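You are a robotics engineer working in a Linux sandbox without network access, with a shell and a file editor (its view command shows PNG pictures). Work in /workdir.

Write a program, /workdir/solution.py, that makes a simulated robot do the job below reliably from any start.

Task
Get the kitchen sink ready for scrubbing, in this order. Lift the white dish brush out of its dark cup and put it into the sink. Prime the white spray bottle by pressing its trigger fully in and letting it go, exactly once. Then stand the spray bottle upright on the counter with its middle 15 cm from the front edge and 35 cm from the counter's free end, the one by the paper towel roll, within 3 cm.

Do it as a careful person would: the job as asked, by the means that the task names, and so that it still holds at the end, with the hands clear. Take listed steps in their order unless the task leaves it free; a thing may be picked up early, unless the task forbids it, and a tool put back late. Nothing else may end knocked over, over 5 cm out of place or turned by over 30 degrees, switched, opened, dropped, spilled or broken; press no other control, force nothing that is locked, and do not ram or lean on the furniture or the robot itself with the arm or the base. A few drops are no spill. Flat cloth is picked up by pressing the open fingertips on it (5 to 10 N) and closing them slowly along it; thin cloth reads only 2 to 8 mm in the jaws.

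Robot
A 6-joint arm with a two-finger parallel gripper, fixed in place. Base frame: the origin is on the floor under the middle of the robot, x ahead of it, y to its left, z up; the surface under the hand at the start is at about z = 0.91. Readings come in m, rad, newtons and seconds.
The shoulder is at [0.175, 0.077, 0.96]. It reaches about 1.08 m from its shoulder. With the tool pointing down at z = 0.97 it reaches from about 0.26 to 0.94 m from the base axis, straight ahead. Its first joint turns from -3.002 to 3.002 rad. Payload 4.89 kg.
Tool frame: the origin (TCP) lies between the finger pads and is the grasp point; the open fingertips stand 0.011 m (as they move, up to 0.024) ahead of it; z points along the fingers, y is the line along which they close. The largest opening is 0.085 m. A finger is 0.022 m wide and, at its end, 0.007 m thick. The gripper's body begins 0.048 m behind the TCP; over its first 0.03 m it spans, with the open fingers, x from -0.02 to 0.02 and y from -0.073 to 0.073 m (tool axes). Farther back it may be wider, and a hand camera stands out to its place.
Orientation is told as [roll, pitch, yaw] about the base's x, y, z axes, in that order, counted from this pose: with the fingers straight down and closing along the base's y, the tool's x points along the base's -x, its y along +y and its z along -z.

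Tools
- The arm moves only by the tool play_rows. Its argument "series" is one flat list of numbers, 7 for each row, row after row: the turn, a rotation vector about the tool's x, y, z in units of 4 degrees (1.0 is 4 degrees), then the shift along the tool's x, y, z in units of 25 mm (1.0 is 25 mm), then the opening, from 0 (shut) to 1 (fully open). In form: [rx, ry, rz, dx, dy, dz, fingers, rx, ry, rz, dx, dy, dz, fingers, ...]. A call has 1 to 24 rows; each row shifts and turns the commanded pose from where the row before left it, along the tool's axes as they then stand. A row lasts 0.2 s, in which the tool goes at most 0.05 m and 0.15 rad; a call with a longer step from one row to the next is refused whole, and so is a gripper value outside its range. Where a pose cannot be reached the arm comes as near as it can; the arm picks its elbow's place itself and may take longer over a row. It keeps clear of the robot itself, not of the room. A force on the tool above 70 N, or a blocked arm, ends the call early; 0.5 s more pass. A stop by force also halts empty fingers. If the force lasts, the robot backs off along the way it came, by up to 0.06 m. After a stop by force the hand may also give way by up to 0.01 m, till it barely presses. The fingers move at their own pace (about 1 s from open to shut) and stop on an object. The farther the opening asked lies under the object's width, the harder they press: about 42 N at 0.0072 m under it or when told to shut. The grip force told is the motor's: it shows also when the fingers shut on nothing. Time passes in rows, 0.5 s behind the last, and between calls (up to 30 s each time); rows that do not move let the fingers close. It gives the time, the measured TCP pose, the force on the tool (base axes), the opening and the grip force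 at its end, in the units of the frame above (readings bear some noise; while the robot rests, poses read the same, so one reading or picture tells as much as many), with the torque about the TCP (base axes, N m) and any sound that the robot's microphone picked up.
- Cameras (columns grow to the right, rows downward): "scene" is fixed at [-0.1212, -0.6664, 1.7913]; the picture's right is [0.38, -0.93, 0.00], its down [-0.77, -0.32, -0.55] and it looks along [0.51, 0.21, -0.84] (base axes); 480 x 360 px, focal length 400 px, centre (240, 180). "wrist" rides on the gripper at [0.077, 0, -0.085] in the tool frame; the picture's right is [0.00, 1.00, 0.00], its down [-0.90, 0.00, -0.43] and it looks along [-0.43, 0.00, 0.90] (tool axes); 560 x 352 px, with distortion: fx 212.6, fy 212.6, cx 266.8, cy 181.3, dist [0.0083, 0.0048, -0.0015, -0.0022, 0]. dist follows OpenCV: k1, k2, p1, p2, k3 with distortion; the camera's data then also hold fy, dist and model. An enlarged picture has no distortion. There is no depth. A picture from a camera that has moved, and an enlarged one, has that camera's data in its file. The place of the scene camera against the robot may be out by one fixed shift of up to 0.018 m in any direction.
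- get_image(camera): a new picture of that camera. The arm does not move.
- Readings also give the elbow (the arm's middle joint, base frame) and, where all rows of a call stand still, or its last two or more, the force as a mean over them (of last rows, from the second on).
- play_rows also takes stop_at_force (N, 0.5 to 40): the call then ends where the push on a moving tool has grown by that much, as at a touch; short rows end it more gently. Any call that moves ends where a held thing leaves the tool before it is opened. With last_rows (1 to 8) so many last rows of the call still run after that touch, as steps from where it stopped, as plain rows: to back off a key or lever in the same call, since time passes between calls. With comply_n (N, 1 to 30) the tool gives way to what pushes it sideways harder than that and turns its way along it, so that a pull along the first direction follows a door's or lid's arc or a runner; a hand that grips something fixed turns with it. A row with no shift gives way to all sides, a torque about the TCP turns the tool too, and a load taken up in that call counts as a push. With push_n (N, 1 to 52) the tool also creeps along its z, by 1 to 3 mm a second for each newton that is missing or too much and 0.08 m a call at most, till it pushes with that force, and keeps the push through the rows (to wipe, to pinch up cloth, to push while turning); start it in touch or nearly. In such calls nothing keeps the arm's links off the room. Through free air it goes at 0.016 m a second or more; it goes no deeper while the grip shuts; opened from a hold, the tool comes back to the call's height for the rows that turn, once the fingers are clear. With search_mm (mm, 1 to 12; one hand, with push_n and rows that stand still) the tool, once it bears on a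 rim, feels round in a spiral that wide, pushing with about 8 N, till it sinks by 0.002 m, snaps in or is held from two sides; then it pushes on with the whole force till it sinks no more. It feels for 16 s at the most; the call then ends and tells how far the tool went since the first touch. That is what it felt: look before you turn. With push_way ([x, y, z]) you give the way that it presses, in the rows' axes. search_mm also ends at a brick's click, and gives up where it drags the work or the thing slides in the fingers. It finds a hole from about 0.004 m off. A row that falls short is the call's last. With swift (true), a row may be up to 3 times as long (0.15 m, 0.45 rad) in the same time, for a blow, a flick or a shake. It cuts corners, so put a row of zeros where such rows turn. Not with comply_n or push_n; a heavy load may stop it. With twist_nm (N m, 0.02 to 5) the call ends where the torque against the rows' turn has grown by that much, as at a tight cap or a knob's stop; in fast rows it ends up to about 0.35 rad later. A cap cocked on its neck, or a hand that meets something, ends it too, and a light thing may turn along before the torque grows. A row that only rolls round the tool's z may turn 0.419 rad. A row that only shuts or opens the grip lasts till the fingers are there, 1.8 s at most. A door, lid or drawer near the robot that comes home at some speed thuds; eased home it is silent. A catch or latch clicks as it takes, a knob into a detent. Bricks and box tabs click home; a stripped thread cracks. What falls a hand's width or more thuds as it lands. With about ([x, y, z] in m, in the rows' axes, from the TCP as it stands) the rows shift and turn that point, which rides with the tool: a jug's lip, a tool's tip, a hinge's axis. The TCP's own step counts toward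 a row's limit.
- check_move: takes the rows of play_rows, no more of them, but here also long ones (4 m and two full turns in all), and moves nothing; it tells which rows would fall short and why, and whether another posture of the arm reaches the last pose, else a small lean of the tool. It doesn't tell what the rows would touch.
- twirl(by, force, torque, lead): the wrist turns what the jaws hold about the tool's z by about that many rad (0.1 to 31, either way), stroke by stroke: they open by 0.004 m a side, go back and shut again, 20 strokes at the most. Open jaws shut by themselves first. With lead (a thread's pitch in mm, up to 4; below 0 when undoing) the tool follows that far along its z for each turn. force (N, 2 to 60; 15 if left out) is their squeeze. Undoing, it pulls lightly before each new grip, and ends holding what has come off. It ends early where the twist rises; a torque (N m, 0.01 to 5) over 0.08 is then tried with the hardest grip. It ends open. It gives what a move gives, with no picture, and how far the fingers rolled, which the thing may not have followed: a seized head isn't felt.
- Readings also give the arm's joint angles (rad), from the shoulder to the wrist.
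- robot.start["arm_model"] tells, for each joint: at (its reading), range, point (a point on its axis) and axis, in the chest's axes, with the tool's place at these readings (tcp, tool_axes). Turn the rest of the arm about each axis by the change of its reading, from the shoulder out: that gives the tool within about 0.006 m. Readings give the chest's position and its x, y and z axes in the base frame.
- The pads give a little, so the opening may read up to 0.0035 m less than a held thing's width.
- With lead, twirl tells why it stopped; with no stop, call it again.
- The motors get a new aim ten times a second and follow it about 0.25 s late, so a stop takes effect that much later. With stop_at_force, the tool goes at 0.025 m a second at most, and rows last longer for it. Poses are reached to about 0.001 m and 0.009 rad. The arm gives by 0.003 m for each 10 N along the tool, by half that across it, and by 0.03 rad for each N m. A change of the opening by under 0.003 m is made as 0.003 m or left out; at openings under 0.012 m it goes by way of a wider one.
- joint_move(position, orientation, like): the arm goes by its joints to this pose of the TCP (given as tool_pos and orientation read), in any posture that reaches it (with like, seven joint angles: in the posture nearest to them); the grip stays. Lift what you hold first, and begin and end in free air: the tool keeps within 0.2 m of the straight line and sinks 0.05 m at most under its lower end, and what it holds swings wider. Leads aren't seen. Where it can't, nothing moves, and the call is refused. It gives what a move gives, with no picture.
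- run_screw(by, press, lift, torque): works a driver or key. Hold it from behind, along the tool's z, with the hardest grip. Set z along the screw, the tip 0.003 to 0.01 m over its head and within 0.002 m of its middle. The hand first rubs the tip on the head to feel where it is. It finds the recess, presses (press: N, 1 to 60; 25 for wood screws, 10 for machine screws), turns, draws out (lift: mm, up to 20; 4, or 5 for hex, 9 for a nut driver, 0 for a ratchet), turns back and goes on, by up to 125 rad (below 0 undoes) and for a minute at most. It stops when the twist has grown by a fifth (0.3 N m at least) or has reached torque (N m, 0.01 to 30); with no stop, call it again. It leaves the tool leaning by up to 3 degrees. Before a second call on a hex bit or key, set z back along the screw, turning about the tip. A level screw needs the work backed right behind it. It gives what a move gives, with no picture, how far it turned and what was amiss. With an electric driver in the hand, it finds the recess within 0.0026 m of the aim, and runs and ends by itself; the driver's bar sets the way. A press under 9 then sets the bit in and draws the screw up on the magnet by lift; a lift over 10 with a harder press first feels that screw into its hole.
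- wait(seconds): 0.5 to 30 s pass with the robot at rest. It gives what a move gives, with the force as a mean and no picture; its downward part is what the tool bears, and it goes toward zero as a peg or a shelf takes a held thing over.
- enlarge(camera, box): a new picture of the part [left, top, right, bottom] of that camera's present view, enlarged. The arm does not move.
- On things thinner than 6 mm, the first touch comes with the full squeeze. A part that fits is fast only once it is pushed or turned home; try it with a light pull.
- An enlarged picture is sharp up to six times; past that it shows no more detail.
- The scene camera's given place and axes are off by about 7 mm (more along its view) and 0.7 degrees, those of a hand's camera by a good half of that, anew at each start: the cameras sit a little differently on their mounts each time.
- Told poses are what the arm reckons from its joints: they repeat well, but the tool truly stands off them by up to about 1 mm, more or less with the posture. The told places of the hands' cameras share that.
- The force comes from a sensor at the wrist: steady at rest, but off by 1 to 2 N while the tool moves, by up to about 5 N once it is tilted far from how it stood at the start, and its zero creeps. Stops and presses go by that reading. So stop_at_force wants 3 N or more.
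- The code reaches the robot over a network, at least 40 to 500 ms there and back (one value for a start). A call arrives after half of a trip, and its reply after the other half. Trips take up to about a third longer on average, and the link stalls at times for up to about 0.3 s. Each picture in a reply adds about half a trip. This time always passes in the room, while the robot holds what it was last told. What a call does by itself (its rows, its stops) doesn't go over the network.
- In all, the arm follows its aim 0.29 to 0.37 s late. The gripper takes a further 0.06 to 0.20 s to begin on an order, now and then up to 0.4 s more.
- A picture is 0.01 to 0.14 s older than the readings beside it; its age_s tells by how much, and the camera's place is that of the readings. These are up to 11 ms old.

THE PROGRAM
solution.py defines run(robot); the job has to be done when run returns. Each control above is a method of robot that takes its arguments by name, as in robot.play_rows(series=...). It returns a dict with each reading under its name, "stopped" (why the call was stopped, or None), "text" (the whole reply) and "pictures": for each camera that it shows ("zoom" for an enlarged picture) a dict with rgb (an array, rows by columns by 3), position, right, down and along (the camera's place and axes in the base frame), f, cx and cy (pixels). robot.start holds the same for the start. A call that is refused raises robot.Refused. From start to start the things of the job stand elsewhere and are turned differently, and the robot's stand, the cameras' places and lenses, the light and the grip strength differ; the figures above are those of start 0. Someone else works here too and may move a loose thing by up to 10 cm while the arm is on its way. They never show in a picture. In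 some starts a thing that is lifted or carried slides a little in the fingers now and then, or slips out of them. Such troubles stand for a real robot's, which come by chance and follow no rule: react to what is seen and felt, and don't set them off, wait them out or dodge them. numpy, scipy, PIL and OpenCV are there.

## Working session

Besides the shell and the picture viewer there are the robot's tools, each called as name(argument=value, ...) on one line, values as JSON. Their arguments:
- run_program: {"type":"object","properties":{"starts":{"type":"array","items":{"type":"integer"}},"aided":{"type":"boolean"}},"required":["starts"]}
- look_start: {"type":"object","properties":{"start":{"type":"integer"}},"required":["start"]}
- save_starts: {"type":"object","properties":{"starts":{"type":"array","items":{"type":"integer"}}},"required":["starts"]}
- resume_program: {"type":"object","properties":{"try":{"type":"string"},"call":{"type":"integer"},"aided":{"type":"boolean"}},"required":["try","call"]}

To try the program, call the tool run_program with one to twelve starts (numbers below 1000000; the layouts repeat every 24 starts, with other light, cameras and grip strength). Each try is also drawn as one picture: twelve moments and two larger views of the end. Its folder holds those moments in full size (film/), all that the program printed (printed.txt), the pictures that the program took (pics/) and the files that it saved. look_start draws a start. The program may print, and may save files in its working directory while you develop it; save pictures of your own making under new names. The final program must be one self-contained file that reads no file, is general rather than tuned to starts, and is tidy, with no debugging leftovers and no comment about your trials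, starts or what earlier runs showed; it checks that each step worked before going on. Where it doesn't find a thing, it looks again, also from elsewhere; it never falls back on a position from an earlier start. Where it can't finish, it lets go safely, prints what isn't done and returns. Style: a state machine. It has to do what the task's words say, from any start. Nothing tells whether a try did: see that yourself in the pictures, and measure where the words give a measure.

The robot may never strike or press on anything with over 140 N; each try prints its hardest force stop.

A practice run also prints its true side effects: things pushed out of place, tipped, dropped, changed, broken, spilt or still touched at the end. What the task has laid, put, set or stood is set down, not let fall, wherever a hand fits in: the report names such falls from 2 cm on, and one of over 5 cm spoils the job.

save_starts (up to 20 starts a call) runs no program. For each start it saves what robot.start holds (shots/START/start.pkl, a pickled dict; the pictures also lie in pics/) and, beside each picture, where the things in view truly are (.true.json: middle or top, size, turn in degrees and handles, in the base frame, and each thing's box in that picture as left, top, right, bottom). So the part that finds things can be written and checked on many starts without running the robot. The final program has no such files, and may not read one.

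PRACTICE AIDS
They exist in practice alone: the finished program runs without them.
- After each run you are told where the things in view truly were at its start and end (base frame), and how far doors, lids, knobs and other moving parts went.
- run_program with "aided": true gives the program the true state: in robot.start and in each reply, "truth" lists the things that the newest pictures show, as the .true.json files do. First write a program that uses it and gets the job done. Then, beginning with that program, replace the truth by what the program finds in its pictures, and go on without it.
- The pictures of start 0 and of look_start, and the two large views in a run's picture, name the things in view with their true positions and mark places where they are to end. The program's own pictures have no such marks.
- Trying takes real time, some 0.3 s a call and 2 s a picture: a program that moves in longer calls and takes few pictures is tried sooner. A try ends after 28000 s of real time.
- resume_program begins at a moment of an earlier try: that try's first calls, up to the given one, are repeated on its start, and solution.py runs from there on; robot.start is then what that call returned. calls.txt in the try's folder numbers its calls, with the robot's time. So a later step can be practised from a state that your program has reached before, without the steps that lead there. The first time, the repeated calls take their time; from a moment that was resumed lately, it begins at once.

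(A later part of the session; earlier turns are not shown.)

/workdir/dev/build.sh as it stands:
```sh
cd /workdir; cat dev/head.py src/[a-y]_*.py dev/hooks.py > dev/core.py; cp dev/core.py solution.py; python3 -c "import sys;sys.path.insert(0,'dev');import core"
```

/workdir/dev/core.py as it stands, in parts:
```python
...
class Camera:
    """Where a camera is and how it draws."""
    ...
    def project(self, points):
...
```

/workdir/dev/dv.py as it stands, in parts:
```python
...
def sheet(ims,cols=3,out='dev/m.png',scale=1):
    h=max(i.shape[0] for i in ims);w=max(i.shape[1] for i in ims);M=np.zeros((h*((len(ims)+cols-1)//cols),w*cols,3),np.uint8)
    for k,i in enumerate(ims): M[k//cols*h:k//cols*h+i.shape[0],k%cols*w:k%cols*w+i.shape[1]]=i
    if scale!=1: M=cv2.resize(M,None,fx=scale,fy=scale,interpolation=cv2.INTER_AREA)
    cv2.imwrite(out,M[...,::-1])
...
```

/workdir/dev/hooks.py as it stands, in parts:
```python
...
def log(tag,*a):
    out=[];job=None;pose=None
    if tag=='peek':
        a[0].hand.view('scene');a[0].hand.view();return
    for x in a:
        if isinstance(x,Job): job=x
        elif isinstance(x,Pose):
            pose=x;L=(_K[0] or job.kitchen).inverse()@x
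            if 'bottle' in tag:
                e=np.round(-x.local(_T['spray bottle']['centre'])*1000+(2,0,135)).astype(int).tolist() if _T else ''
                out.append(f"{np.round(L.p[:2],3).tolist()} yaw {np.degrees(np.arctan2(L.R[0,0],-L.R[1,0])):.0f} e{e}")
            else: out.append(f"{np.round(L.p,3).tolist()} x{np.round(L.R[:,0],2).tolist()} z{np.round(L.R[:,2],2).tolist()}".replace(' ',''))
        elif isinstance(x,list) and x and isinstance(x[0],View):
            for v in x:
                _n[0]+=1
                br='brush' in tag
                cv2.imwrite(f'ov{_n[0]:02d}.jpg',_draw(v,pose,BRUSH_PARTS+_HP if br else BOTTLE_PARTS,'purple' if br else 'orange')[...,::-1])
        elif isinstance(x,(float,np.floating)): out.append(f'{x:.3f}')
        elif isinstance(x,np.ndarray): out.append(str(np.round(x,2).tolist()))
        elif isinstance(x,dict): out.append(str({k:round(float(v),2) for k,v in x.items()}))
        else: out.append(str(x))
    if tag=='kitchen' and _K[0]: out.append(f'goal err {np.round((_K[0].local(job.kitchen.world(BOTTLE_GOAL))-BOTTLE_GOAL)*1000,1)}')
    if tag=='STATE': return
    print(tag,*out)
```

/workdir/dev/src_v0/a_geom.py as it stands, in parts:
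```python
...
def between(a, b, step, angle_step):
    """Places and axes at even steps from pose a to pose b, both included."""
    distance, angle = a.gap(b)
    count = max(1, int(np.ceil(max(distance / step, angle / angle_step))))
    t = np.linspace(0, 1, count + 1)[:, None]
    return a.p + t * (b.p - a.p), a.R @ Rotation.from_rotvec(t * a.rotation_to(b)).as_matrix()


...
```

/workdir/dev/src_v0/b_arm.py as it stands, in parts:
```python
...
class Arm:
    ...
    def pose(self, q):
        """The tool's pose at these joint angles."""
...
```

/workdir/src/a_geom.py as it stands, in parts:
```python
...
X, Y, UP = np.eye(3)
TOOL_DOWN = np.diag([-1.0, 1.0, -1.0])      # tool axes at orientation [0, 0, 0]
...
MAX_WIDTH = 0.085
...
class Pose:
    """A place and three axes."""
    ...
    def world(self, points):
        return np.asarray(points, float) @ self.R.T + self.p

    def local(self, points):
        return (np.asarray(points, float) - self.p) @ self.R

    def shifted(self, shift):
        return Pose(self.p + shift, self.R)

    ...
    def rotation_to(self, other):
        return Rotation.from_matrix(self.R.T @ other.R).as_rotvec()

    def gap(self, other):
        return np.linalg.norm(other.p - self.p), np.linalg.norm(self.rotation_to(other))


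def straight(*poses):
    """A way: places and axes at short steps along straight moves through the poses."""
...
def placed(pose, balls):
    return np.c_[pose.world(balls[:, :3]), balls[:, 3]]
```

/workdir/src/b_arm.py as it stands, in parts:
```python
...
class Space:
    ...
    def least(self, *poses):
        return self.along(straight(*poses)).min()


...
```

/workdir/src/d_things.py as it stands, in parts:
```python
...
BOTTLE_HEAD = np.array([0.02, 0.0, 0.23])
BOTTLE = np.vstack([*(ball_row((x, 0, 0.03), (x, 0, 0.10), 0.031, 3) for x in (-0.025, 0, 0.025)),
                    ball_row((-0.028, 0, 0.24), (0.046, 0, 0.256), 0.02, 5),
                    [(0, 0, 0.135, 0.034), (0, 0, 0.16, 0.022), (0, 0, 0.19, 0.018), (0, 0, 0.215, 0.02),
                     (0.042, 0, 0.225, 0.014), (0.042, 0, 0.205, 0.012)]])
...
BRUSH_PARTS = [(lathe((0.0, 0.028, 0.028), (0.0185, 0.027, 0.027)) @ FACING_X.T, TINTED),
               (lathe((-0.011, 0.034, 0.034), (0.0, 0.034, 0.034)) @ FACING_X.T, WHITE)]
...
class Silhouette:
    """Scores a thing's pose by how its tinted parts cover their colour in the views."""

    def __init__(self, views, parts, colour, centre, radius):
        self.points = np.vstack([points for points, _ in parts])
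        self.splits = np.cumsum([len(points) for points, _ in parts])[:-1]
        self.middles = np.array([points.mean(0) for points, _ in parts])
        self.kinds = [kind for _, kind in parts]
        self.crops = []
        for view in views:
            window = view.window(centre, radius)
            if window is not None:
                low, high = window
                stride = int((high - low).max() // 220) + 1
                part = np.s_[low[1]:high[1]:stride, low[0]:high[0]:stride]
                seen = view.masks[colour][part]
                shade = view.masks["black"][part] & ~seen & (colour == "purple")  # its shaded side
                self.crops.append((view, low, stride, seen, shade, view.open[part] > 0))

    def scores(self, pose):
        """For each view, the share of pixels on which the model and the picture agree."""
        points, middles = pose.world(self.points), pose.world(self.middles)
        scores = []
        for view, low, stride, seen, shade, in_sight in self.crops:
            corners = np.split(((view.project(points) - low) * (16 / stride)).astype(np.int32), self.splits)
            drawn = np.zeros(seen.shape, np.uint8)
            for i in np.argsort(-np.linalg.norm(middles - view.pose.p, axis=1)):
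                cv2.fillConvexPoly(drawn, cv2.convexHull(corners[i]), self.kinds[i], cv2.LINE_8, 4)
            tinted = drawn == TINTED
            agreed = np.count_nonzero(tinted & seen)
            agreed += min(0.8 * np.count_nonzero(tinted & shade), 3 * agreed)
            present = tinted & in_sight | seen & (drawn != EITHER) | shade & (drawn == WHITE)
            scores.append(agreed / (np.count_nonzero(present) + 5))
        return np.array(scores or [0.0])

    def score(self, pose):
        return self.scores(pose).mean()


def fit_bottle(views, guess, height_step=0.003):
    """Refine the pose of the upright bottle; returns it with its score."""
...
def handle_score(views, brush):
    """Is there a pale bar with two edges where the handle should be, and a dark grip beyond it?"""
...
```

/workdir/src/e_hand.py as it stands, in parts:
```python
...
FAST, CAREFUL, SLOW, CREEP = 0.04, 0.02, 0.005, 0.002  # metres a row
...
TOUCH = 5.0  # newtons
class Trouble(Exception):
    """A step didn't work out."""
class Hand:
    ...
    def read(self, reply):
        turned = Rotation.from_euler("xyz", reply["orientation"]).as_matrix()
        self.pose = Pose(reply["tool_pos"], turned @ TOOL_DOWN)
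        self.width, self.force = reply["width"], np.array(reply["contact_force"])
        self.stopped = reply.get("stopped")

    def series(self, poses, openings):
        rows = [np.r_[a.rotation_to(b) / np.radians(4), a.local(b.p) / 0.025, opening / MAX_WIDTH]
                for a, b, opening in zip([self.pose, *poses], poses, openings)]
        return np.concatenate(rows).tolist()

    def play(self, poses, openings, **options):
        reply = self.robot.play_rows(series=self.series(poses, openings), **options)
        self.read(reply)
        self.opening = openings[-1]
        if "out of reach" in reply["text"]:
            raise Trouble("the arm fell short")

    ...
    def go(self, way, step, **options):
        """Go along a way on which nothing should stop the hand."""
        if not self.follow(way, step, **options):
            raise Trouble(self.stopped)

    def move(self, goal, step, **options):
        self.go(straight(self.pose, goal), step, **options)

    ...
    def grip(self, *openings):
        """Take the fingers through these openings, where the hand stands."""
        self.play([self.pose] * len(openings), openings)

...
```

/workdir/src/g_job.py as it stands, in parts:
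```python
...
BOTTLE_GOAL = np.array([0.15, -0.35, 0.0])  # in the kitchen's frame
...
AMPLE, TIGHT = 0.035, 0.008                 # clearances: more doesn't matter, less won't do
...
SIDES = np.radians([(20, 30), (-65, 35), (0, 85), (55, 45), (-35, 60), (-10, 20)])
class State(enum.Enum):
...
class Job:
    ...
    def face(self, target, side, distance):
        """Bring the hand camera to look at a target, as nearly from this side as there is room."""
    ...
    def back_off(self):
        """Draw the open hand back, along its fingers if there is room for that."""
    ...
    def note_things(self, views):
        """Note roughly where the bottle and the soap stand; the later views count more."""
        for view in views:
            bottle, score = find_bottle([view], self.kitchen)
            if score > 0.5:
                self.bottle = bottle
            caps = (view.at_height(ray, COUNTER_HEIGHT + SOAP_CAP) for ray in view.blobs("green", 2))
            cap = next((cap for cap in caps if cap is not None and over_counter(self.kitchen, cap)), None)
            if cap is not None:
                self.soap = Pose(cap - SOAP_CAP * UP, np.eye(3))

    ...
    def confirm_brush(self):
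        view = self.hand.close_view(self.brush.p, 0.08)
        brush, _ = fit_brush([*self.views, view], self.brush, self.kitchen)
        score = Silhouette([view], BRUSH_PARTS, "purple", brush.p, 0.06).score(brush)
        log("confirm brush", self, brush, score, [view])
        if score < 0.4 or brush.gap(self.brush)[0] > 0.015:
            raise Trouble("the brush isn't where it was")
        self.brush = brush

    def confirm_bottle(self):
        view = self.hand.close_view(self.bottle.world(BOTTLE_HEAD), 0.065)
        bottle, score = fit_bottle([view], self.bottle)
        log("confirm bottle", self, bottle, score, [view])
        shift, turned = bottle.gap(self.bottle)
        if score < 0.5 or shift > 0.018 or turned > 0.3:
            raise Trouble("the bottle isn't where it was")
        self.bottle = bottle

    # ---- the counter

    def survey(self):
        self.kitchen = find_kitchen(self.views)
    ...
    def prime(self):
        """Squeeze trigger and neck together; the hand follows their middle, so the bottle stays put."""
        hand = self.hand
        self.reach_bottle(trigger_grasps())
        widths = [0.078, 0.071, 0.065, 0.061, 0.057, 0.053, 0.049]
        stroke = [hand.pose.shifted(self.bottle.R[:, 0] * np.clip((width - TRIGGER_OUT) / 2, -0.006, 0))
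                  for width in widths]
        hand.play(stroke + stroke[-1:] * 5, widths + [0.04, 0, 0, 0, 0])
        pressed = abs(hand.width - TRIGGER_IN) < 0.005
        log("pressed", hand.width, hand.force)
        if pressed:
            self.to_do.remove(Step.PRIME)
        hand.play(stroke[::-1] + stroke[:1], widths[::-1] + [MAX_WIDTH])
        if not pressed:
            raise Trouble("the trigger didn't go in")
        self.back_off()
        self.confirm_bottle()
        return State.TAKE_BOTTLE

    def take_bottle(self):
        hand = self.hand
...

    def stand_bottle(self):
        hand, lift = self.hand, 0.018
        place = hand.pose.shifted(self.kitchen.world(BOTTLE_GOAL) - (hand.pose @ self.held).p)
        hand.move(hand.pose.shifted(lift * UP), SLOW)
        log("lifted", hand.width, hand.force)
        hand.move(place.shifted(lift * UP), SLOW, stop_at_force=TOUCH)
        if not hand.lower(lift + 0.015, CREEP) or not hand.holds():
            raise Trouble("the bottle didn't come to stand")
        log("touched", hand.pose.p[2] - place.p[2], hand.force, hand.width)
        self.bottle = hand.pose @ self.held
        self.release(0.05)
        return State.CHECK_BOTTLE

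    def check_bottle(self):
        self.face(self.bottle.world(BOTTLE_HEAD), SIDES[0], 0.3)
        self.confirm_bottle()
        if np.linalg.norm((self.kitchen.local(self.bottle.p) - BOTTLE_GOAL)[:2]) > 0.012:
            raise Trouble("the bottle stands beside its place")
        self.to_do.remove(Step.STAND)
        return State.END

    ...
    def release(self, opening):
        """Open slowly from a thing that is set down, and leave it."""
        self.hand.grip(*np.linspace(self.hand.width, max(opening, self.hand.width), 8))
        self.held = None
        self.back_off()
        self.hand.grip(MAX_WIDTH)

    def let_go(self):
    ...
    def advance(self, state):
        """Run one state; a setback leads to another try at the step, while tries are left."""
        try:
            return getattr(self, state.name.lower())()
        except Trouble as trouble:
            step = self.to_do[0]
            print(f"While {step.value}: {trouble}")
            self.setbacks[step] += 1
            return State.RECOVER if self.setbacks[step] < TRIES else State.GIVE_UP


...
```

```bash
cd /workdir && python3 - <<'E'
import re
def sub(f,a,b,n=1):
    s=open(f).read(); assert s.count(a)>=1,(f,a); open(f,'w').write(s.replace(a,b,n))
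sub('src/e_hand.py','''        rows = [np.r_[a.rotation_to(b) / np.radians(4), a.local(b.p) / 0.025, opening / MAX_WIDTH]
''','''        rows = [np.r_[a.rotation_to(b) / np.radians(4), a.local(b.p) / 0.025, min(opening / MAX_WIDTH, 1)]
''')
sub('src/e_hand.py','''        reply = self.robot.play_rows(series=self.series(poses, openings), **options)
''','''        try:
            reply = self.robot.play_rows(series=self.series(poses, openings), **options)
        except self.robot.Refused as refusal:
            raise Trouble(f"a move was refused ({refusal})") from refusal
''')
sub('src/d_things.py','''    def __init__(self, views, parts, colour, centre, radius):
''','''    def __init__(self, views, parts, colour, centre, radius, shade_limit=3):
        """Black may be a shaded tinted part, up to shade_limit times the area that shows its colour."""
        self.shade_limit = shade_limit
''')
sub('src/d_things.py','''3 * agreed)''','''self.shade_limit * (agreed + 1))''')
sub('src/g_job.py','''        score = Silhouette([view], BRUSH_PARTS, "purple", brush.p, 0.06).score(brush)
        log("confirm brush", self, brush, score, [view])
        if score < 0.4 or''','''        score = max(Silhouette([view], BRUSH_PARTS, "purple", brush.p, 0.06, np.inf).score(brush),
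                    handle_score([view], brush))
        log("confirm brush", self, brush, score, handle_score([view], brush), [view])
        if score < 0.55 or''')
sub('src/g_job.py','''        log("confirm bottle", self, bottle, score, [view])
        shift, turned = bottle.gap(self.bottle)
        if score < 0.5 or shift > 0.018 or turned > 0.3:
            raise Trouble("the bottle isn't where it was")
        self.bottle = bottle
''','''        log("confirm bottle", self, bottle, score, [view])
        shift, turned = bottle.gap(self.bottle)
        if score < 0.5 or shift > 0.022 or turned > 0.35:
            raise Trouble("the bottle isn't where it was")
        self.views.append(view)
        if len(self.views) > 1:
            self.bottle, score = fit_bottle(self.views, self.bottle)
            log("  joint bottle", self, self.bottle, score)
''')
sub('src/g_job.py','''                    self.bottle = bottle
                    return State.PRIME''','''                    self.bottle, self.views = bottle, views
                    return State.PRIME''')
sub('src/g_job.py','''        self.back_off()
        self.confirm_bottle()
        return State.TAKE_BOTTLE
''','''        self.back_off()
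        self.views = []
        self.confirm_bottle()
        return State.TAKE_BOTTLE
''')
sub('src/g_job.py','''        self.face(self.bottle.world(BOTTLE_HEAD), SIDES[0], 0.3)
        self.confirm_bottle()
        if np.linalg.norm((self.kitchen.local(self.bottle.p) - BOTTLE_GOAL)[:2]) > 0.012:
''','''        self.views = []
        self.confirm_bottle()
        self.face(self.bottle.world(BOTTLE_HEAD), SIDES[0], 0.3)
        self.confirm_bottle()
        if np.linalg.norm((self.kitchen.local(self.bottle.p) - BOTTLE_GOAL)[:2]) > 0.014:
''')
sub('src/g_job.py','''        self.hand.grip(*np.linspace(self.hand.width, max(opening, self.hand.width), 8))
        self.held = None
        self.back_off()
        self.hand.grip(MAX_WIDTH)
''','''        if self.hand.width < opening - 0.003:
            self.hand.grip(*np.linspace(self.hand.width, opening, 8))
        self.held = None
        self.back_off()
        self.hand.grip(MAX_WIDTH)
''')
sub('src/g_job.py','''        hand.move(hand.pose.shifted(lift * UP), SLOW)
        log("lifted", hand.width, hand.force)
        hand.move(place.shifted(lift * UP), SLOW, stop_at_force=TOUCH)
''','''        way = self.level_way(hand.pose.shifted(lift * UP), place.shifted(lift * UP))
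        hand.move(hand.pose.shifted(lift * UP), SLOW)
        log("lifted", hand.width, hand.force)
        hand.go(way, SLOW, stop_at_force=TOUCH)
''')
sub('src/g_job.py','''    def stand_bottle(self):
''','''    def level_way(self, start, end):
        """A way for the held bottle just over the counter, round whatever stands between."""
        space = self.space(self.hand.width, [placed(self.held, BOTTLE)], without=["bottle"])
        needed = min(space.least(start) - 0.002, space.least(end) - 0.002, TIGHT)
        for spread in np.linspace(0, 0.12, 60):
            via = Pose((start.p + end.p) / 2 + spread * self.rng.normal(size=3) * (1, 1, 0), start.R)
            if space.least(start, via, end) > needed:
                return straight(start, via, end)
        raise Trouble("no clear way for the bottle")

    def stand_bottle(self):
''')
sub('dev/hooks.py','''    if tag=='STATE': return
    print(tag,*out)''','''    print(tag,*out,file=open('log.txt','a'))''')
sub('src/g_job.py','''            print(f"While {step.value}: {trouble}")
''','''            print(f"While {step.value}: {trouble}")
            log("TROUBLE", trouble)
''')
E
sh dev/build.sh
```

```text
(no output)
```

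run_program(starts=[0,1,2,3], aided=true)

```text
start 0: the program ran to its end; ended at 150 s after 72 calls; force stops 0; side effects: none; picture: runs/019_start0/film.png
truly, at the start (base frame, m): dish brush middle [0.429, -0.577, 1.044], turned -146.0 degrees; kitchen sink middle [0.166, -0.795, 0.826], turned -45.0 degrees; spray bottle trigger middle [0.456, -0.385, 1.135], turned to -0.0 degrees (shut 0.0, open 20.0); spray bottle middle [0.482, -0.36, 1.045], turned 45.0 degrees; kitchen counter top [0.431, -0.346, 0.91], turned -45.0 degrees; paper towel roll middle [0.665, -0.422, 1.058], turned -45.0 degrees; oregano jar middle [0.673, -0.548, 1.25], turned -166.0 degrees; turmeric jar middle [0.626, -0.595, 1.25], turned -156.0 degrees; cumin jar middle [0.719, -0.502, 1.25], turned -133.0 degrees; cinnamon jar middle [0.579, -0.642, 1.25], turned -145.0 degrees; paprika jar middle [0.766, -0.455, 1.25], turned -97.0 degrees; dish soap bottle middle [0.579, -0.537, 1.035], turned -75.0 degrees; thyme jar middle [0.533, -0.688, 1.25], turned -103.0 degrees; paper towel stand middle [0.662, -0.421, 1.075], turned 155.0 degrees; chili jar middle [0.486, -0.735, 1.25], turned -148.0 degrees; brush cup middle [0.469, -0.6, 0.96], turned -45.0 degrees
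truly, at the end (base frame, m): dish brush middle [0.256, -0.684, 0.771], turned -120.0 degrees; kitchen sink middle [0.166, -0.795, 0.826], turned -45.0 degrees; spray bottle trigger middle [0.302, -0.463, 1.135], turned to -0.0 degrees (shut 0.0, open 20.0); spray bottle middle [0.329, -0.438, 1.045], turned 43.0 degrees; kitchen counter top [0.431, -0.346, 0.91], turned -45.0 degrees
truly, parts that move: spray bottle trigger turns from 0 (shut) to 20 (open) degrees: -0 at the start, -0 to 20 on the way, -0 at the end; faucet spout turns from -35 (shut) to 35 (open) degrees: 0 at the start, 0 to 0 on the way, 0 at the end; faucet lever turns from 0 (shut) to 30 (open) degrees: -0 at the start, -0 to -0 on the way, -0 at the end

start 1: the program ran to its end; ended at 175 s after 103 calls; force stops 0; side effects: none; picture: runs/019_start1/film.png
truly, at the start (base frame, m): dish brush middle [0.394, -0.613, 1.044], turned -146.0 degrees; kitchen sink middle [0.131, -0.831, 0.826], turned -45.0 degrees; spray bottle trigger middle [0.365, -0.346, 1.135], turned to -0.0 degrees (shut 0.0, open 20.0); spray bottle middle [0.391, -0.32, 1.045], turned 45.0 degrees; kitchen counter top [0.396, -0.382, 0.91], turned -45.0 degrees; faucet spout middle [0.215, -0.911, 1.049], turned to 0.0 degrees (shut -35.0, open 35.0)
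truly, at the end (base frame, m): dish brush middle [0.163, -0.857, 0.771], turned -180.0 degrees; kitchen sink middle [0.131, -0.831, 0.826], turned -45.0 degrees; spray bottle trigger middle [0.273, -0.507, 1.135], turned to -0.0 degrees (shut 0.0, open 20.0); spray bottle middle [0.298, -0.481, 1.045], turned 46.0 degrees; kitchen counter top [0.396, -0.382, 0.91], turned -45.0 degrees; cinnamon jar middle [0.544, -0.677, 1.25], turned -145.0 degrees
truly, parts that move: spray bottle trigger turns from 0 (shut) to 20 (open) degrees: -0 at the start, -0 to 20 on the way, -0 at the end; faucet spout turns from -35 (shut) to 35 (open) degrees: 0 at the start, 0 to 0 on the way, 0 at the end; faucet lever turns from 0 (shut) to 30 (open) degrees: -0 at the start, -0 to -0 on the way, -0 at the end; top counter drawer slides from 0 (shut) to 359 (open) mm: 0 at the start, 0 to 0 on the way, 0 at the end
While standing the spray bottle in its place: the bottle isn't where it was

start 2: the program ran to its end; ended at 194 s after 113 calls; force stops 0; side effects: none; picture: runs/019_start2/film.png
truly, at the start (base frame, m): dish brush middle [0.394, -0.613, 1.044], turned -146.0 degrees; kitchen sink middle [0.131, -0.831, 0.826], turned -45.0 degrees; spray bottle trigger middle [0.4, -0.409, 1.135], turned to -0.0 degrees (shut 0.0, open 20.0); spray bottle middle [0.426, -0.383, 1.045], turned 45.0 degrees; kitchen counter top [0.396, -0.382, 0.91], turned -45.0 degrees
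truly, at the end (base frame, m): dish brush middle [0.186, -0.864, 0.771], turned 148.0 degrees; kitchen sink middle [0.131, -0.831, 0.826], turned -45.0 degrees; spray bottle trigger middle [0.401, -0.409, 1.135], turned to -0.0 degrees (shut 0.0, open 20.0); spray bottle middle [0.427, -0.383, 1.045], turned 46.0 degrees; kitchen counter top [0.396, -0.382, 0.91], turned -45.0 degrees; oregano jar middle [0.637, -0.584, 1.25], turned -166.0 degrees; turmeric jar middle [0.591, -0.63, 1.25], turned -156.0 degrees; cumin jar middle [0.684, -0.537, 1.25], turned -133.0 degrees; cinnamon jar middle [0.544, -0.677, 1.25], turned -145.0 degrees; paprika jar middle [0.731, -0.49, 1.25], turned -97.0 degrees; paper towel roll middle [0.629, -0.457, 1.058], turned -45.0 degrees; thyme jar middle [0.497, -0.724, 1.25], turned -103.0 degrees; dish soap bottle middle [0.543, -0.572, 1.035], turned -75.0 degrees; chili jar middle [0.451, -0.77, 1.25], turned -148.0 degrees; paper towel stand middle [0.627, -0.456, 1.075], turned 155.0 degrees; ginger jar middle [0.404, -0.817, 1.25], turned -168.0 degrees
truly, parts that move: spray bottle trigger turns from 0 (shut) to 20 (open) degrees: -0 at the start, -0 to 20 on the way, -0 at the end; faucet spout turns from -35 (shut) to 35 (open) degrees: 0 at the start, 0 to 0 on the way, 0 at the end; faucet lever turns from 0 (shut) to 30 (open) degrees: -0 at the start, -0 to -0 on the way, -0 at the end; top counter drawer slides from 0 (shut) to 359 (open) mm: 0 at the start, 0 to 0 on the way, 0 at the end
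While finding the counter: the arm fell short
While standing the spray bottle in its place: the bottle isn't where it was
While standing the spray bottle in its place: no clear way
While standing the spray bottle in its place: the bottle isn't where it was
While standing the spray bottle in its place: no clear way
While standing the spray bottle in its place: the bottle isn't where it was
Not done: standing the spray bottle in its place.

start 3: the program ran to its end; ended at 153 s after 100 calls; force stops 0; side effects: none; picture: runs/019_start3/film.png
truly, at the start (base frame, m): dish brush middle [0.394, -0.613, 1.044], turned -146.0 degrees; kitchen sink middle [0.131, -0.831, 0.826], turned -45.0 degrees; spray bottle trigger middle [0.446, -0.422, 1.135], turned to -0.0 degrees (shut 0.0, open 20.0); spray bottle middle [0.472, -0.396, 1.045], turned 45.0 degrees; kitchen counter top [0.396, -0.382, 0.91], turned -45.0 degrees; dish soap bottle middle [0.543, -0.572, 1.035], turned -75.0 degrees; cinnamon jar middle [0.544, -0.677, 1.25], turned -145.0 degrees; turmeric jar middle [0.591, -0.63, 1.25], turned -156.0 degrees; thyme jar middle [0.498, -0.723, 1.25], turned -103.0 degrees; paper towel roll middle [0.629, -0.457, 1.058], turned -45.0 degrees; brush cup middle [0.434, -0.635, 0.96], turned -45.0 degrees; oregano jar middle [0.638, -0.583, 1.25], turned -166.0 degrees; chili jar middle [0.451, -0.77, 1.25], turned -148.0 degrees; cumin jar middle [0.684, -0.537, 1.25], turned -133.0 degrees; ginger jar middle [0.404, -0.817, 1.25], turned -168.0 degrees
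truly, at the end (base frame, m): dish brush middle [0.229, -0.73, 0.771], turned -120.0 degrees; kitchen sink middle [0.131, -0.831, 0.826], turned -45.0 degrees; spray bottle trigger middle [0.446, -0.421, 1.135], turned to -0.0 degrees (shut 0.0, open 20.0); spray bottle middle [0.473, -0.396, 1.045], turned 43.0 degrees; kitchen counter top [0.396, -0.382, 0.91], turned -45.0 degrees; paper towel roll middle [0.629, -0.457, 1.058], turned -45.0 degrees; cumin jar middle [0.684, -0.537, 1.25], turned -133.0 degrees; oregano jar middle [0.638, -0.583, 1.25], turned -166.0 degrees; paprika jar middle [0.731, -0.49, 1.25], turned -97.0 degrees; turmeric jar middle [0.591, -0.63, 1.25], turned -156.0 degrees; cinnamon jar middle [0.544, -0.677, 1.25], turned -145.0 degrees
truly, parts that move: spray bottle trigger turns from 0 (shut) to 20 (open) degrees: -0 at the start, -0 to 20 on the way, -0 at the end; faucet spout turns from -35 (shut) to 35 (open) degrees: 0 at the start, 0 to 0 on the way, 0 at the end; top counter drawer slides from 0 (shut) to 359 (open) mm: 0 at the start, 0 to 0 on the way, 0 at the end; faucet lever turns from 0 (shut) to 30 (open) degrees: -0 at the start, -0 to -0 on the way, -0 at the end; left sink door turns from 0 (shut) to 90 (open) degrees: 0 at the start, 0 to 0 on the way, 0 at the end; middle counter drawer slides from 0 (shut) to 359 (open) mm: 0 at the start, 0 to 0 on the way, 0 at the end
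While standing the spray bottle in its place: no clear way
While standing the spray bottle in its place: no clear way
While standing the spray bottle in its place: no clear way
While standing the spray bottle in its place: no clear way
While standing the spray bottle in its place: no clear way
Not done: standing the spray bottle in its place.
```

```bash
cd /workdir; for s in 0 1 2 3; do echo == $s; cat runs/019_start$s/log.txt | grep -v STATE | cut -c1-130; done
```

```text
== 0
kitchen {'front': 0.74, 'end': 0.33, 'rim': 1.01} goal err [-4.3 -4.8  0. ]
brush [0.276,-0.401,0.219]x[-0.94,0.28,-0.19]z[-0.23,-0.14,0.96] 1.646 0.735
grasp [0.27,-0.405,0.218]x[0.21,0.06,-0.98]z[0.27,0.96,0.11] 12
confirm brush [0.275,-0.401,0.221]x[-0.94,0.27,-0.2]z[-0.24,-0.13,0.96] 0.781 0.458
confirm brush [0.274,-0.401,0.22]x[-0.95,0.26,-0.19]z[-0.23,-0.14,0.96] 0.625 0.422
gripped 0.032 [-2.0, 0.2, 5.6]
place [0.166,-0.591,-0.132]x[0.96,-0.24,-0.14]z[-0.0,0.48,-0.88]
touched 0.012 [-0.8, 0.4, 0.3] 0.032
laid brush [0.161,-0.571,-0.142]x[-0.25,-0.9,-0.35]z[-0.97,0.23,0.1] 1.789 0.925
bottle [0.196, -0.192] yaw -1 e[0, 1, -2] 0.779
grasp [0.193,-0.207,0.197]x[-0.43,0.01,-0.9]z[0.9,-0.02,-0.43] 0.035
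confirm bottle [0.2, -0.192] yaw -5 e[0, 4, 0] 0.825
  joint bottle [0.197, -0.192] yaw -2 e[0, 1, -1] 0.778
confirm bottle [0.198, -0.191] yaw -3 e[-1, 2, 3] 0.747
  joint bottle [0.196, -0.191] yaw -1 e[-1, 0, 0] 0.751
pressed 0.048 [0.3, -1.7, 5.8]
confirm bottle [0.2, -0.191] yaw -5 e[0, 4, 0] 0.818
grasp [0.196,-0.191,0.254]x[-0.02,-0.97,-0.25]z[0.01,0.25,-0.97] 0.016
confirm bottle [0.197, -0.187] yaw -2 e[-4, 2, -16] 0.851
  joint bottle [0.197, -0.191] yaw -2 e[0, 2, 0] 0.764
confirm bottle [0.196, -0.189] yaw -1 e[-3, 0, -6] 0.873
  joint bottle [0.197, -0.191] yaw -2 e[0, 2, -2] 0.775
gripped 0.024 [-0.5, 0.7, 0.1]
lifted 0.024 [-0.2, 0.3, -9.1]
touched -0.000 [-0.5, 0.2, -6.7] 0.024
confirm bottle [0.142, -0.35] yaw 1 e[-5, -1, -16] 0.881
confirm bottle [0.152, -0.357] yaw -3 e[2, 8, -6] 0.841
  joint bottle [0.145, -0.355] yaw -1 e[0, 1, -2] 0.794
== 1
CHECK would fall short: row 15, 16, 17, 18, 19, 20, 21, 22, 23, 24 (row 15: the arm would meet t [-1.18, -0.43, 1.65, 1.73, 1.85, 
CHECK would fall short: row 16, 20, 24 (row 16: the arm would meet the robot's body; short by 0. [-1.59, -0.46, 1.63, 1.65, 1.54, 
CHECK would fall short: row 15, 17, 18, 21, 23, 24 (row 15: the arm would meet the robot's body; [-1.59, -0.46, 1.63, 1.65, 1.54, 
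CHECK would fall short: row 17, 18, 20, 21, 23, 24 (row 17: the arm would meet the robot's body; [-1.59, -0.46, 1.63, 1.65, 1.54, 
CHECK would fall short: row 16, 20, 24 (row 16: the arm would meet the robot's body; short by 0. [-1.59, -0.46, 1.63, 1.65, 1.54, 
CHECK would fall short: row 18, 20, 21, 23, 24 (row 18: the arm would meet the robot's body; sho [-1.59, -0.46, 1.63, 1.65, 1.54, 
CHECK would fall short: row 15, 17, 20, 21, 23, 24 (row 15: the arm would meet the robot's body; [-1.59, -0.46, 1.63, 1.65, 1.54, 
CHECK would fall short: row 20, 24 (row 20: the arm would meet the robot's body; short by 0.014  [-1.57, -0.47, 1.65, 1.65, 1.56, 
CHECK would fall short: row 18, 20, 21, 23, 24 (row 18: the arm would meet the robot's body; sho [-1.57, -0.47, 1.65, 1.65, 1.56, 
CHECK would fall short: row 18, 20, 21, 23, 24 (row 18: the arm would meet the robot's body; sho [-1.57, -0.47, 1.65, 1.65, 1.56, 
CHECK would fall short: row 20, 24 (row 20: the arm would meet the robot's body; short by 0.014  [-1.57, -0.47, 1.65, 1.65, 1.56, 
CHECK would fall short: row 18, 20, 21, 23, 24 (row 18: the arm would meet the robot's body; sho [-1.57, -0.47, 1.65, 1.65, 1.56, 
CHECK would fall short: row 18, 20, 21, 23, 24 (row 18: the arm would meet the robot's body; sho [-1.57, -0.47, 1.65, 1.65, 1.56, 
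kitchen {'front': 0.69, 'end': 0.36, 'rim': 0.72} goal err [ 0.1 -1.7  0. ]
CHECK would fall short: row 7, 8, 9, 10 (row 7: the arm would meet the robot's body; short by 0. [-1.55, -0.31, 1.78, 2.0, 1.24, -
brush [0.272,-0.398,0.227]x[-0.95,0.25,-0.19]z[-0.24,-0.15,0.96] 1.601 0.734
grasp [0.266,-0.403,0.226]x[-0.17,0.1,0.98]z[0.26,0.96,-0.05] 11
confirm brush [0.273,-0.397,0.226]x[-0.95,0.25,-0.19]z[-0.23,-0.14,0.96] 0.859 0.696
confirm brush [0.273,-0.397,0.227]x[-0.95,0.26,-0.19]z[-0.23,-0.12,0.97] 0.830 0.459
gripped 0.032 [0.3, -0.6, 2.0]
place [0.263,-0.633,-0.132]x[-0.2,0.98,-0.02]z[0.46,0.08,-0.89]
touched 0.022 [2.1, -0.3, -1.4] 0.032
laid brush [0.28,-0.628,-0.128]x[-0.92,-0.22,-0.32]z[-0.28,0.94,0.17] 1.883 0.965
bottle [0.104, -0.176] yaw -1 e[-2, 1, 3] 0.693
grasp [0.101,-0.191,0.196]x[-0.56,0.01,-0.83]z[0.83,-0.01,-0.56] 0.035
confirm bottle [0.115, -0.177] yaw -4 e[-2, 13, 2] 0.755
  joint bottle [0.105, -0.176] yaw -1 e[-2, 2, 2] 0.686
confirm bottle [0.115, -0.177] yaw -13 e[-4, 11, 6] 0.747
  joint bottle [0.106, -0.176] yaw -5 e[-2, 3, 3] 0.671
pressed 0.048 [4.4, 1.0, 0.6]
confirm bottle [0.118, -0.178] yaw -5 e[0, 14, 2] 0.750
grasp [0.106,-0.176,0.254]x[-0.09,-1.0,0.0]z[0.0,0.0,-1.0] 0.035
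confirm bottle [0.103, -0.171] yaw 1 e[-6, 0, -23] 0.865
TROUBLE the bottle isn't where it was
CHECK would fall short: row 6, 7, 8, 9, 10, 11, 12, 13, 14, 15, 16, 17, 18, 19, 20, 21, 22, 23,  [-1.63, -0.94, 2.18, 1.76, 0.99, 
CHECK would fall short: row 6, 7, 8, 9, 10, 11, 12, 13, 14, 15, 16, 17, 18, 19, 20, 21, 22, 23 ( [-1.63, -0.94, 2.18, 1.76, 0.99, 
CHECK would fall short: row 6, 7, 8, 9, 10, 11, 12, 13, 14, 15, 16, 17, 18, 19, 20, 21, 22, 23,  [-1.63, -0.94, 2.18, 1.76, 0.99, 
bottle [0.103, -0.177] yaw 1 e[-1, 0, 3] 0.712
grasp [0.103,-0.177,0.254]x[0.01,-1.0,0.0]z[0.0,0.0,-1.0] 0.035
confirm bottle [0.103, -0.173] yaw -1 e[-4, 0, -18] 0.887
  joint bottle [0.103, -0.175] yaw 1 e[-2, 0, 3] 0.703
confirm bottle [0.098, -0.171] yaw 5 e[-7, -4, -16] 0.883
  joint bottle [0.102, -0.175] yaw 1 e[-2, -1, 1] 0.684
gripped 0.024 [0.7, -0.3, 0.5]
lifted 0.024 [-0.2, 0.2, -7.7]
touched 0.001 [-0.2, 0.0, -5.3] 0.024
confirm bottle [0.142, -0.354] yaw 9 e[-5, -7, -17] 0.871
confirm bottle [0.166, -0.362] yaw 1 e[5, 16, -7] 0.805
  joint bottle [0.152, -0.356] yaw -1 e[-2, 1, 3] 0.726
== 2
TROUBLE the arm fell short
CHECK would fall short: row 18, 21, 24 (row 18: the arm would meet the robot's body; short by 0. [-1.71, -0.56, 1.72, 1.61, 1.46, 
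CHECK would fall short: row 15, 16, 18, 19, 20 (row 15: the arm would meet the robot's body; sho [-1.71, -0.56, 1.72, 1.61, 1.46, 
CHECK would fall short: row 18, 19, 20, 22, 23, 24 (row 18: the arm would meet the robot's body; [-1.71, -0.56, 1.72, 1.61, 1.46, 
CHECK would fall short: row 18, 21, 24 (row 18: the arm would meet the robot's body; short by 0. [-1.71, -0.56, 1.72, 1.61, 1.46, 
CHECK would fall short: row 16, 17, 19, 20, 23, 24 (row 16: the arm would meet the robot's body; [-1.71, -0.56, 1.72, 1.61, 1.46, 
CHECK would fall short: row 15, 16, 19, 20, 22, 23, 24 (row 15: the arm would meet the robot's b [-1.71, -0.56, 1.72, 1.61, 1.46, 
CHECK would fall short: row 24 (row 24: the arm would meet the robot's body; short by 0.01 m and [-1.62, -0.54, 1.72, 1.68, 1.5, -
CHECK would fall short: row 19 (row 19: the arm would meet the robot's body; short by 0.003 m an [-1.62, -0.54, 1.72, 1.68, 1.5, -
CHECK would fall short: row 23, 24 (row 23: the arm would meet the robot's body; short by 0.004  [-1.62, -0.54, 1.72, 1.68, 1.5, -
CHECK would fall short: row 24 (row 24: the arm would meet the robot's body; short by 0.01 m and [-1.62, -0.54, 1.72, 1.68, 1.5, -
CHECK would fall short: row 19, 21 (row 19: the arm would meet the robot's body; short by 0.004  [-1.62, -0.54, 1.72, 1.68, 1.5, -
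CHECK would fall short: row 23, 24 (row 23: the arm would meet the robot's body; short by 0.004  [-1.62, -0.54, 1.72, 1.68, 1.5, -
kitchen {'front': 0.72, 'end': 0.38, 'rim': 0.73} goal err [1.1 7.1 0. ]
brush [0.272,-0.397,0.235]x[-0.93,0.24,-0.27]z[-0.33,-0.25,0.91] 1.481 0.647
grasp [0.268,-0.391,0.238]x[-0.36,-0.62,0.69]z[0.01,-0.75,-0.67] 11
confirm brush [0.272,-0.395,0.235]x[-0.94,0.23,-0.27]z[-0.32,-0.23,0.92] 0.734 0.570
confirm brush [0.272,-0.397,0.235]x[-0.94,0.2,-0.28]z[-0.32,-0.22,0.92] 0.742 0.516
gripped 0.033 [-2.5, 0.5, 3.3]
place [0.273,-0.618,-0.128]x[-0.64,0.7,-0.33]z[0.24,-0.22,-0.95]
touched 0.017 [0.5, 0.0, 0.9] 0.032
laid brush [0.284,-0.628,-0.113]x[0.63,0.71,-0.32]z[-0.68,0.7,0.21] 1.578 0.943
bottle [0.176, -0.193] yaw -1 e[-5, 4, 8] 0.662
grasp [0.173,-0.208,0.197]x[-0.43,0.01,-0.9]z[0.9,-0.01,-0.43] 0.035
confirm bottle [0.189, -0.197] yaw -4 e[-1, 17, 10] 0.787
  joint bottle [0.177, -0.195] yaw -2 e[-3, 5, 8] 0.651
confirm bottle [0.186, -0.197] yaw -6 e[-2, 14, 13] 0.834
  joint bottle [0.179, -0.196] yaw -5 e[-3, 7, 8] 0.671
pressed 0.049 [-0.7, 1.7, 0.4]
confirm bottle [0.191, -0.197] yaw -9 e[-2, 18, 11] 0.793
grasp [0.179,-0.196,0.254]x[-0.09,-1.0,0.0]z[0.0,0.0,-1.0] 0.035
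confirm bottle [0.168, -0.184] yaw 7 e[-14, -3, -16] 0.775
TROUBLE the bottle isn't where it was
TROUBLE no clear way
bottle [0.174, -0.194] yaw -2 e[-3, 1, 9] 0.694
grasp [0.174,-0.194,0.254]x[-0.03,-1.0,0.0]z[0.0,0.0,-1.0] 0.035
confirm bottle [0.169, -0.181] yaw 5 e[-16, -2, -28] 0.846
TROUBLE the bottle isn't where it was
TROUBLE no clear way
bottle [0.176, -0.195] yaw -1 e[-2, 3, 9] 0.701
grasp [0.176,-0.195,0.254]x[-0.01,-1.0,0.0]z[0.0,0.0,-1.0] 0.035
confirm bottle [0.166, -0.181] yaw 8 e[-17, -4, -29] 0.864
TROUBLE the bottle isn't where it was
== 3
kitchen {'front': 0.74, 'end': 0.26, 'rim': 1.02} goal err [ 4.1 -2.5  0. ]
brush [0.274,-0.402,0.228]x[-0.94,0.27,-0.2]z[-0.24,-0.15,0.96] 1.599 0.732
grasp [0.269,-0.406,0.227]x[0.22,0.06,-0.97]z[0.25,0.96,0.12] 11
confirm brush [0.274,-0.402,0.229]x[-0.94,0.26,-0.2]z[-0.24,-0.14,0.96] 0.753 0.446
confirm brush [0.274,-0.402,0.228]x[-0.94,0.27,-0.19]z[-0.24,-0.15,0.96] 0.589 0.446
gripped 0.032 [0.1, 0.7, 0.4]
place [0.174,-0.589,-0.132]x[0.96,-0.24,-0.14]z[-0.0,0.48,-0.88]
touched 0.010 [0.0, -0.5, 1.3] 0.032
laid brush [0.174,-0.573,-0.131]x[-0.29,-0.86,-0.43]z[-0.95,0.23,0.2] 1.667 0.930
bottle [0.216, -0.175] yaw -1 e[1, 2, 4] 0.715
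grasp [0.213,-0.19,0.197]x[-0.43,0.01,-0.9]z[0.9,-0.01,-0.43] 0.035
confirm bottle [0.224, -0.177] yaw -1 e[2, 11, 7] 0.788
  joint bottle [0.216, -0.175] yaw -1 e[1, 3, 5] 0.713
confirm bottle [0.223, -0.176] yaw -6 e[1, 9, 9] 0.736
  joint bottle [0.216, -0.175] yaw -2 e[1, 3, 5] 0.703
pressed 0.048 [2.3, 1.3, -0.9]
confirm bottle [0.223, -0.176] yaw -7 e[2, 9, 6] 0.792
TROUBLE no clear way
bottle [0.218, -0.176] yaw -5 e[2, 3, 5] 0.721
TROUBLE no clear way
bottle [0.215, -0.175] yaw -1 e[2, 1, 5] 0.713
TROUBLE no clear way
bottle [0.216, -0.175] yaw -2 e[2, 2, 4] 0.716
TROUBLE no clear way
bottle [0.216, -0.176] yaw -3 e[2, 1, 5] 0.711
TROUBLE no clear way
```

```bash
cd /workdir && cat > dev/fing.py <<'E'
from dv import *
ims=[]
for s in (0,2,5,11):
    st=pickle.load(open(f'shots/{s}/start.pkl','rb'));c=st['pictures']['wrist']
    tool=Pose(st['tool_pos'],Rotation.from_euler('xyz',st['orientation']).as_matrix()@TOOL_DOWN)
    cam=Camera(c);print(s,np.round(tool.local(cam.pose.p),4),cam.focal,cam.centre,st['width'],np.round(tool.R.T@cam.pose.R[:,2],3))
    im=(255*(c['rgb']/255.)**0.55).astype(np.uint8)
    S=4;im=cv2.resize(im,None,fx=S,fy=S,interpolation=cv2.INTER_CUBIC)
    for side in(-1,1):
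        P=np.array([(x,side*y,z) for x in(-.011,.011) for y in(.0425,.0495) for z in(.011,-.0265)])
        uv=((cam.project(tool.world(P))+0.5)*S-0.5).astype(int)
        for i,j in itertools.combinations(range(8),2):
            if bin(i^j).count('1')==1: cv2.line(im,tuple(uv[i]),tuple(uv[j]),(0,255,0),1)
    ims.append(im[160*S:300*S,110*S:430*S])
sheet(ims,1,scale=0.75)
E
python3 dev/fing.py; python3 - <<'E'
import json
T={}
for s in (0,3):
  for t in json.load(open(f'/workdir/shots/{s}/pics/000_scene.true.json'))['things']: T[t['name']]=t
for n in('paper towel roll','paper towel stand','dish soap bottle','brush cup'): print({k:v for k,v in T[n].items() if k!='box'})
E
```

```text
0 [ 0.0765  0.0001 -0.0841] [212.6 212.6] [266.8 181.3] 0.0851 [-0.43   0.     0.903]
2 [ 0.0767  0.0003 -0.0843] [212.6 212.6] [266.8 181.3] 0.0853 [-0.43  -0.001  0.903]
5 [ 0.0772  0.0002 -0.0845] [212.6 212.6] [266.8 181.3] 0.0853 [-0.429 -0.001  0.903]
11 [ 0.0768  0.0002 -0.0843] [212.6 212.6] [266.8 181.3] 0.0851 [-0.43  -0.001  0.903]
{'name': 'paper towel roll', 'centre': [0.629, -0.457, 1.058], 'size': [0.128, 0.128, 0.28], 'yaw': -45.0, 'tilt': 0, 'foot_top_z': [0.918, 1.198]}
{'name': 'paper towel stand', 'centre': [0.662, -0.421, 1.075], 'size': [0.156, 0.15, 0.33], 'yaw': 155.0, 'tilt': 0, 'foot_top_z': [0.91, 1.24]}
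{'name': 'dish soap bottle', 'centre': [0.543, -0.572, 1.035], 'size': [0.09, 0.054, 0.25], 'yaw': -75.0, 'tilt': 0, 'foot_top_z': [0.91, 1.16]}
{'name': 'brush cup', 'centre': [0.434, -0.635, 0.96], 'size': [0.068, 0.068, 0.1], 'yaw': -45.0, 'tilt': 0, 'foot_top_z': [0.91, 1.01]}
```

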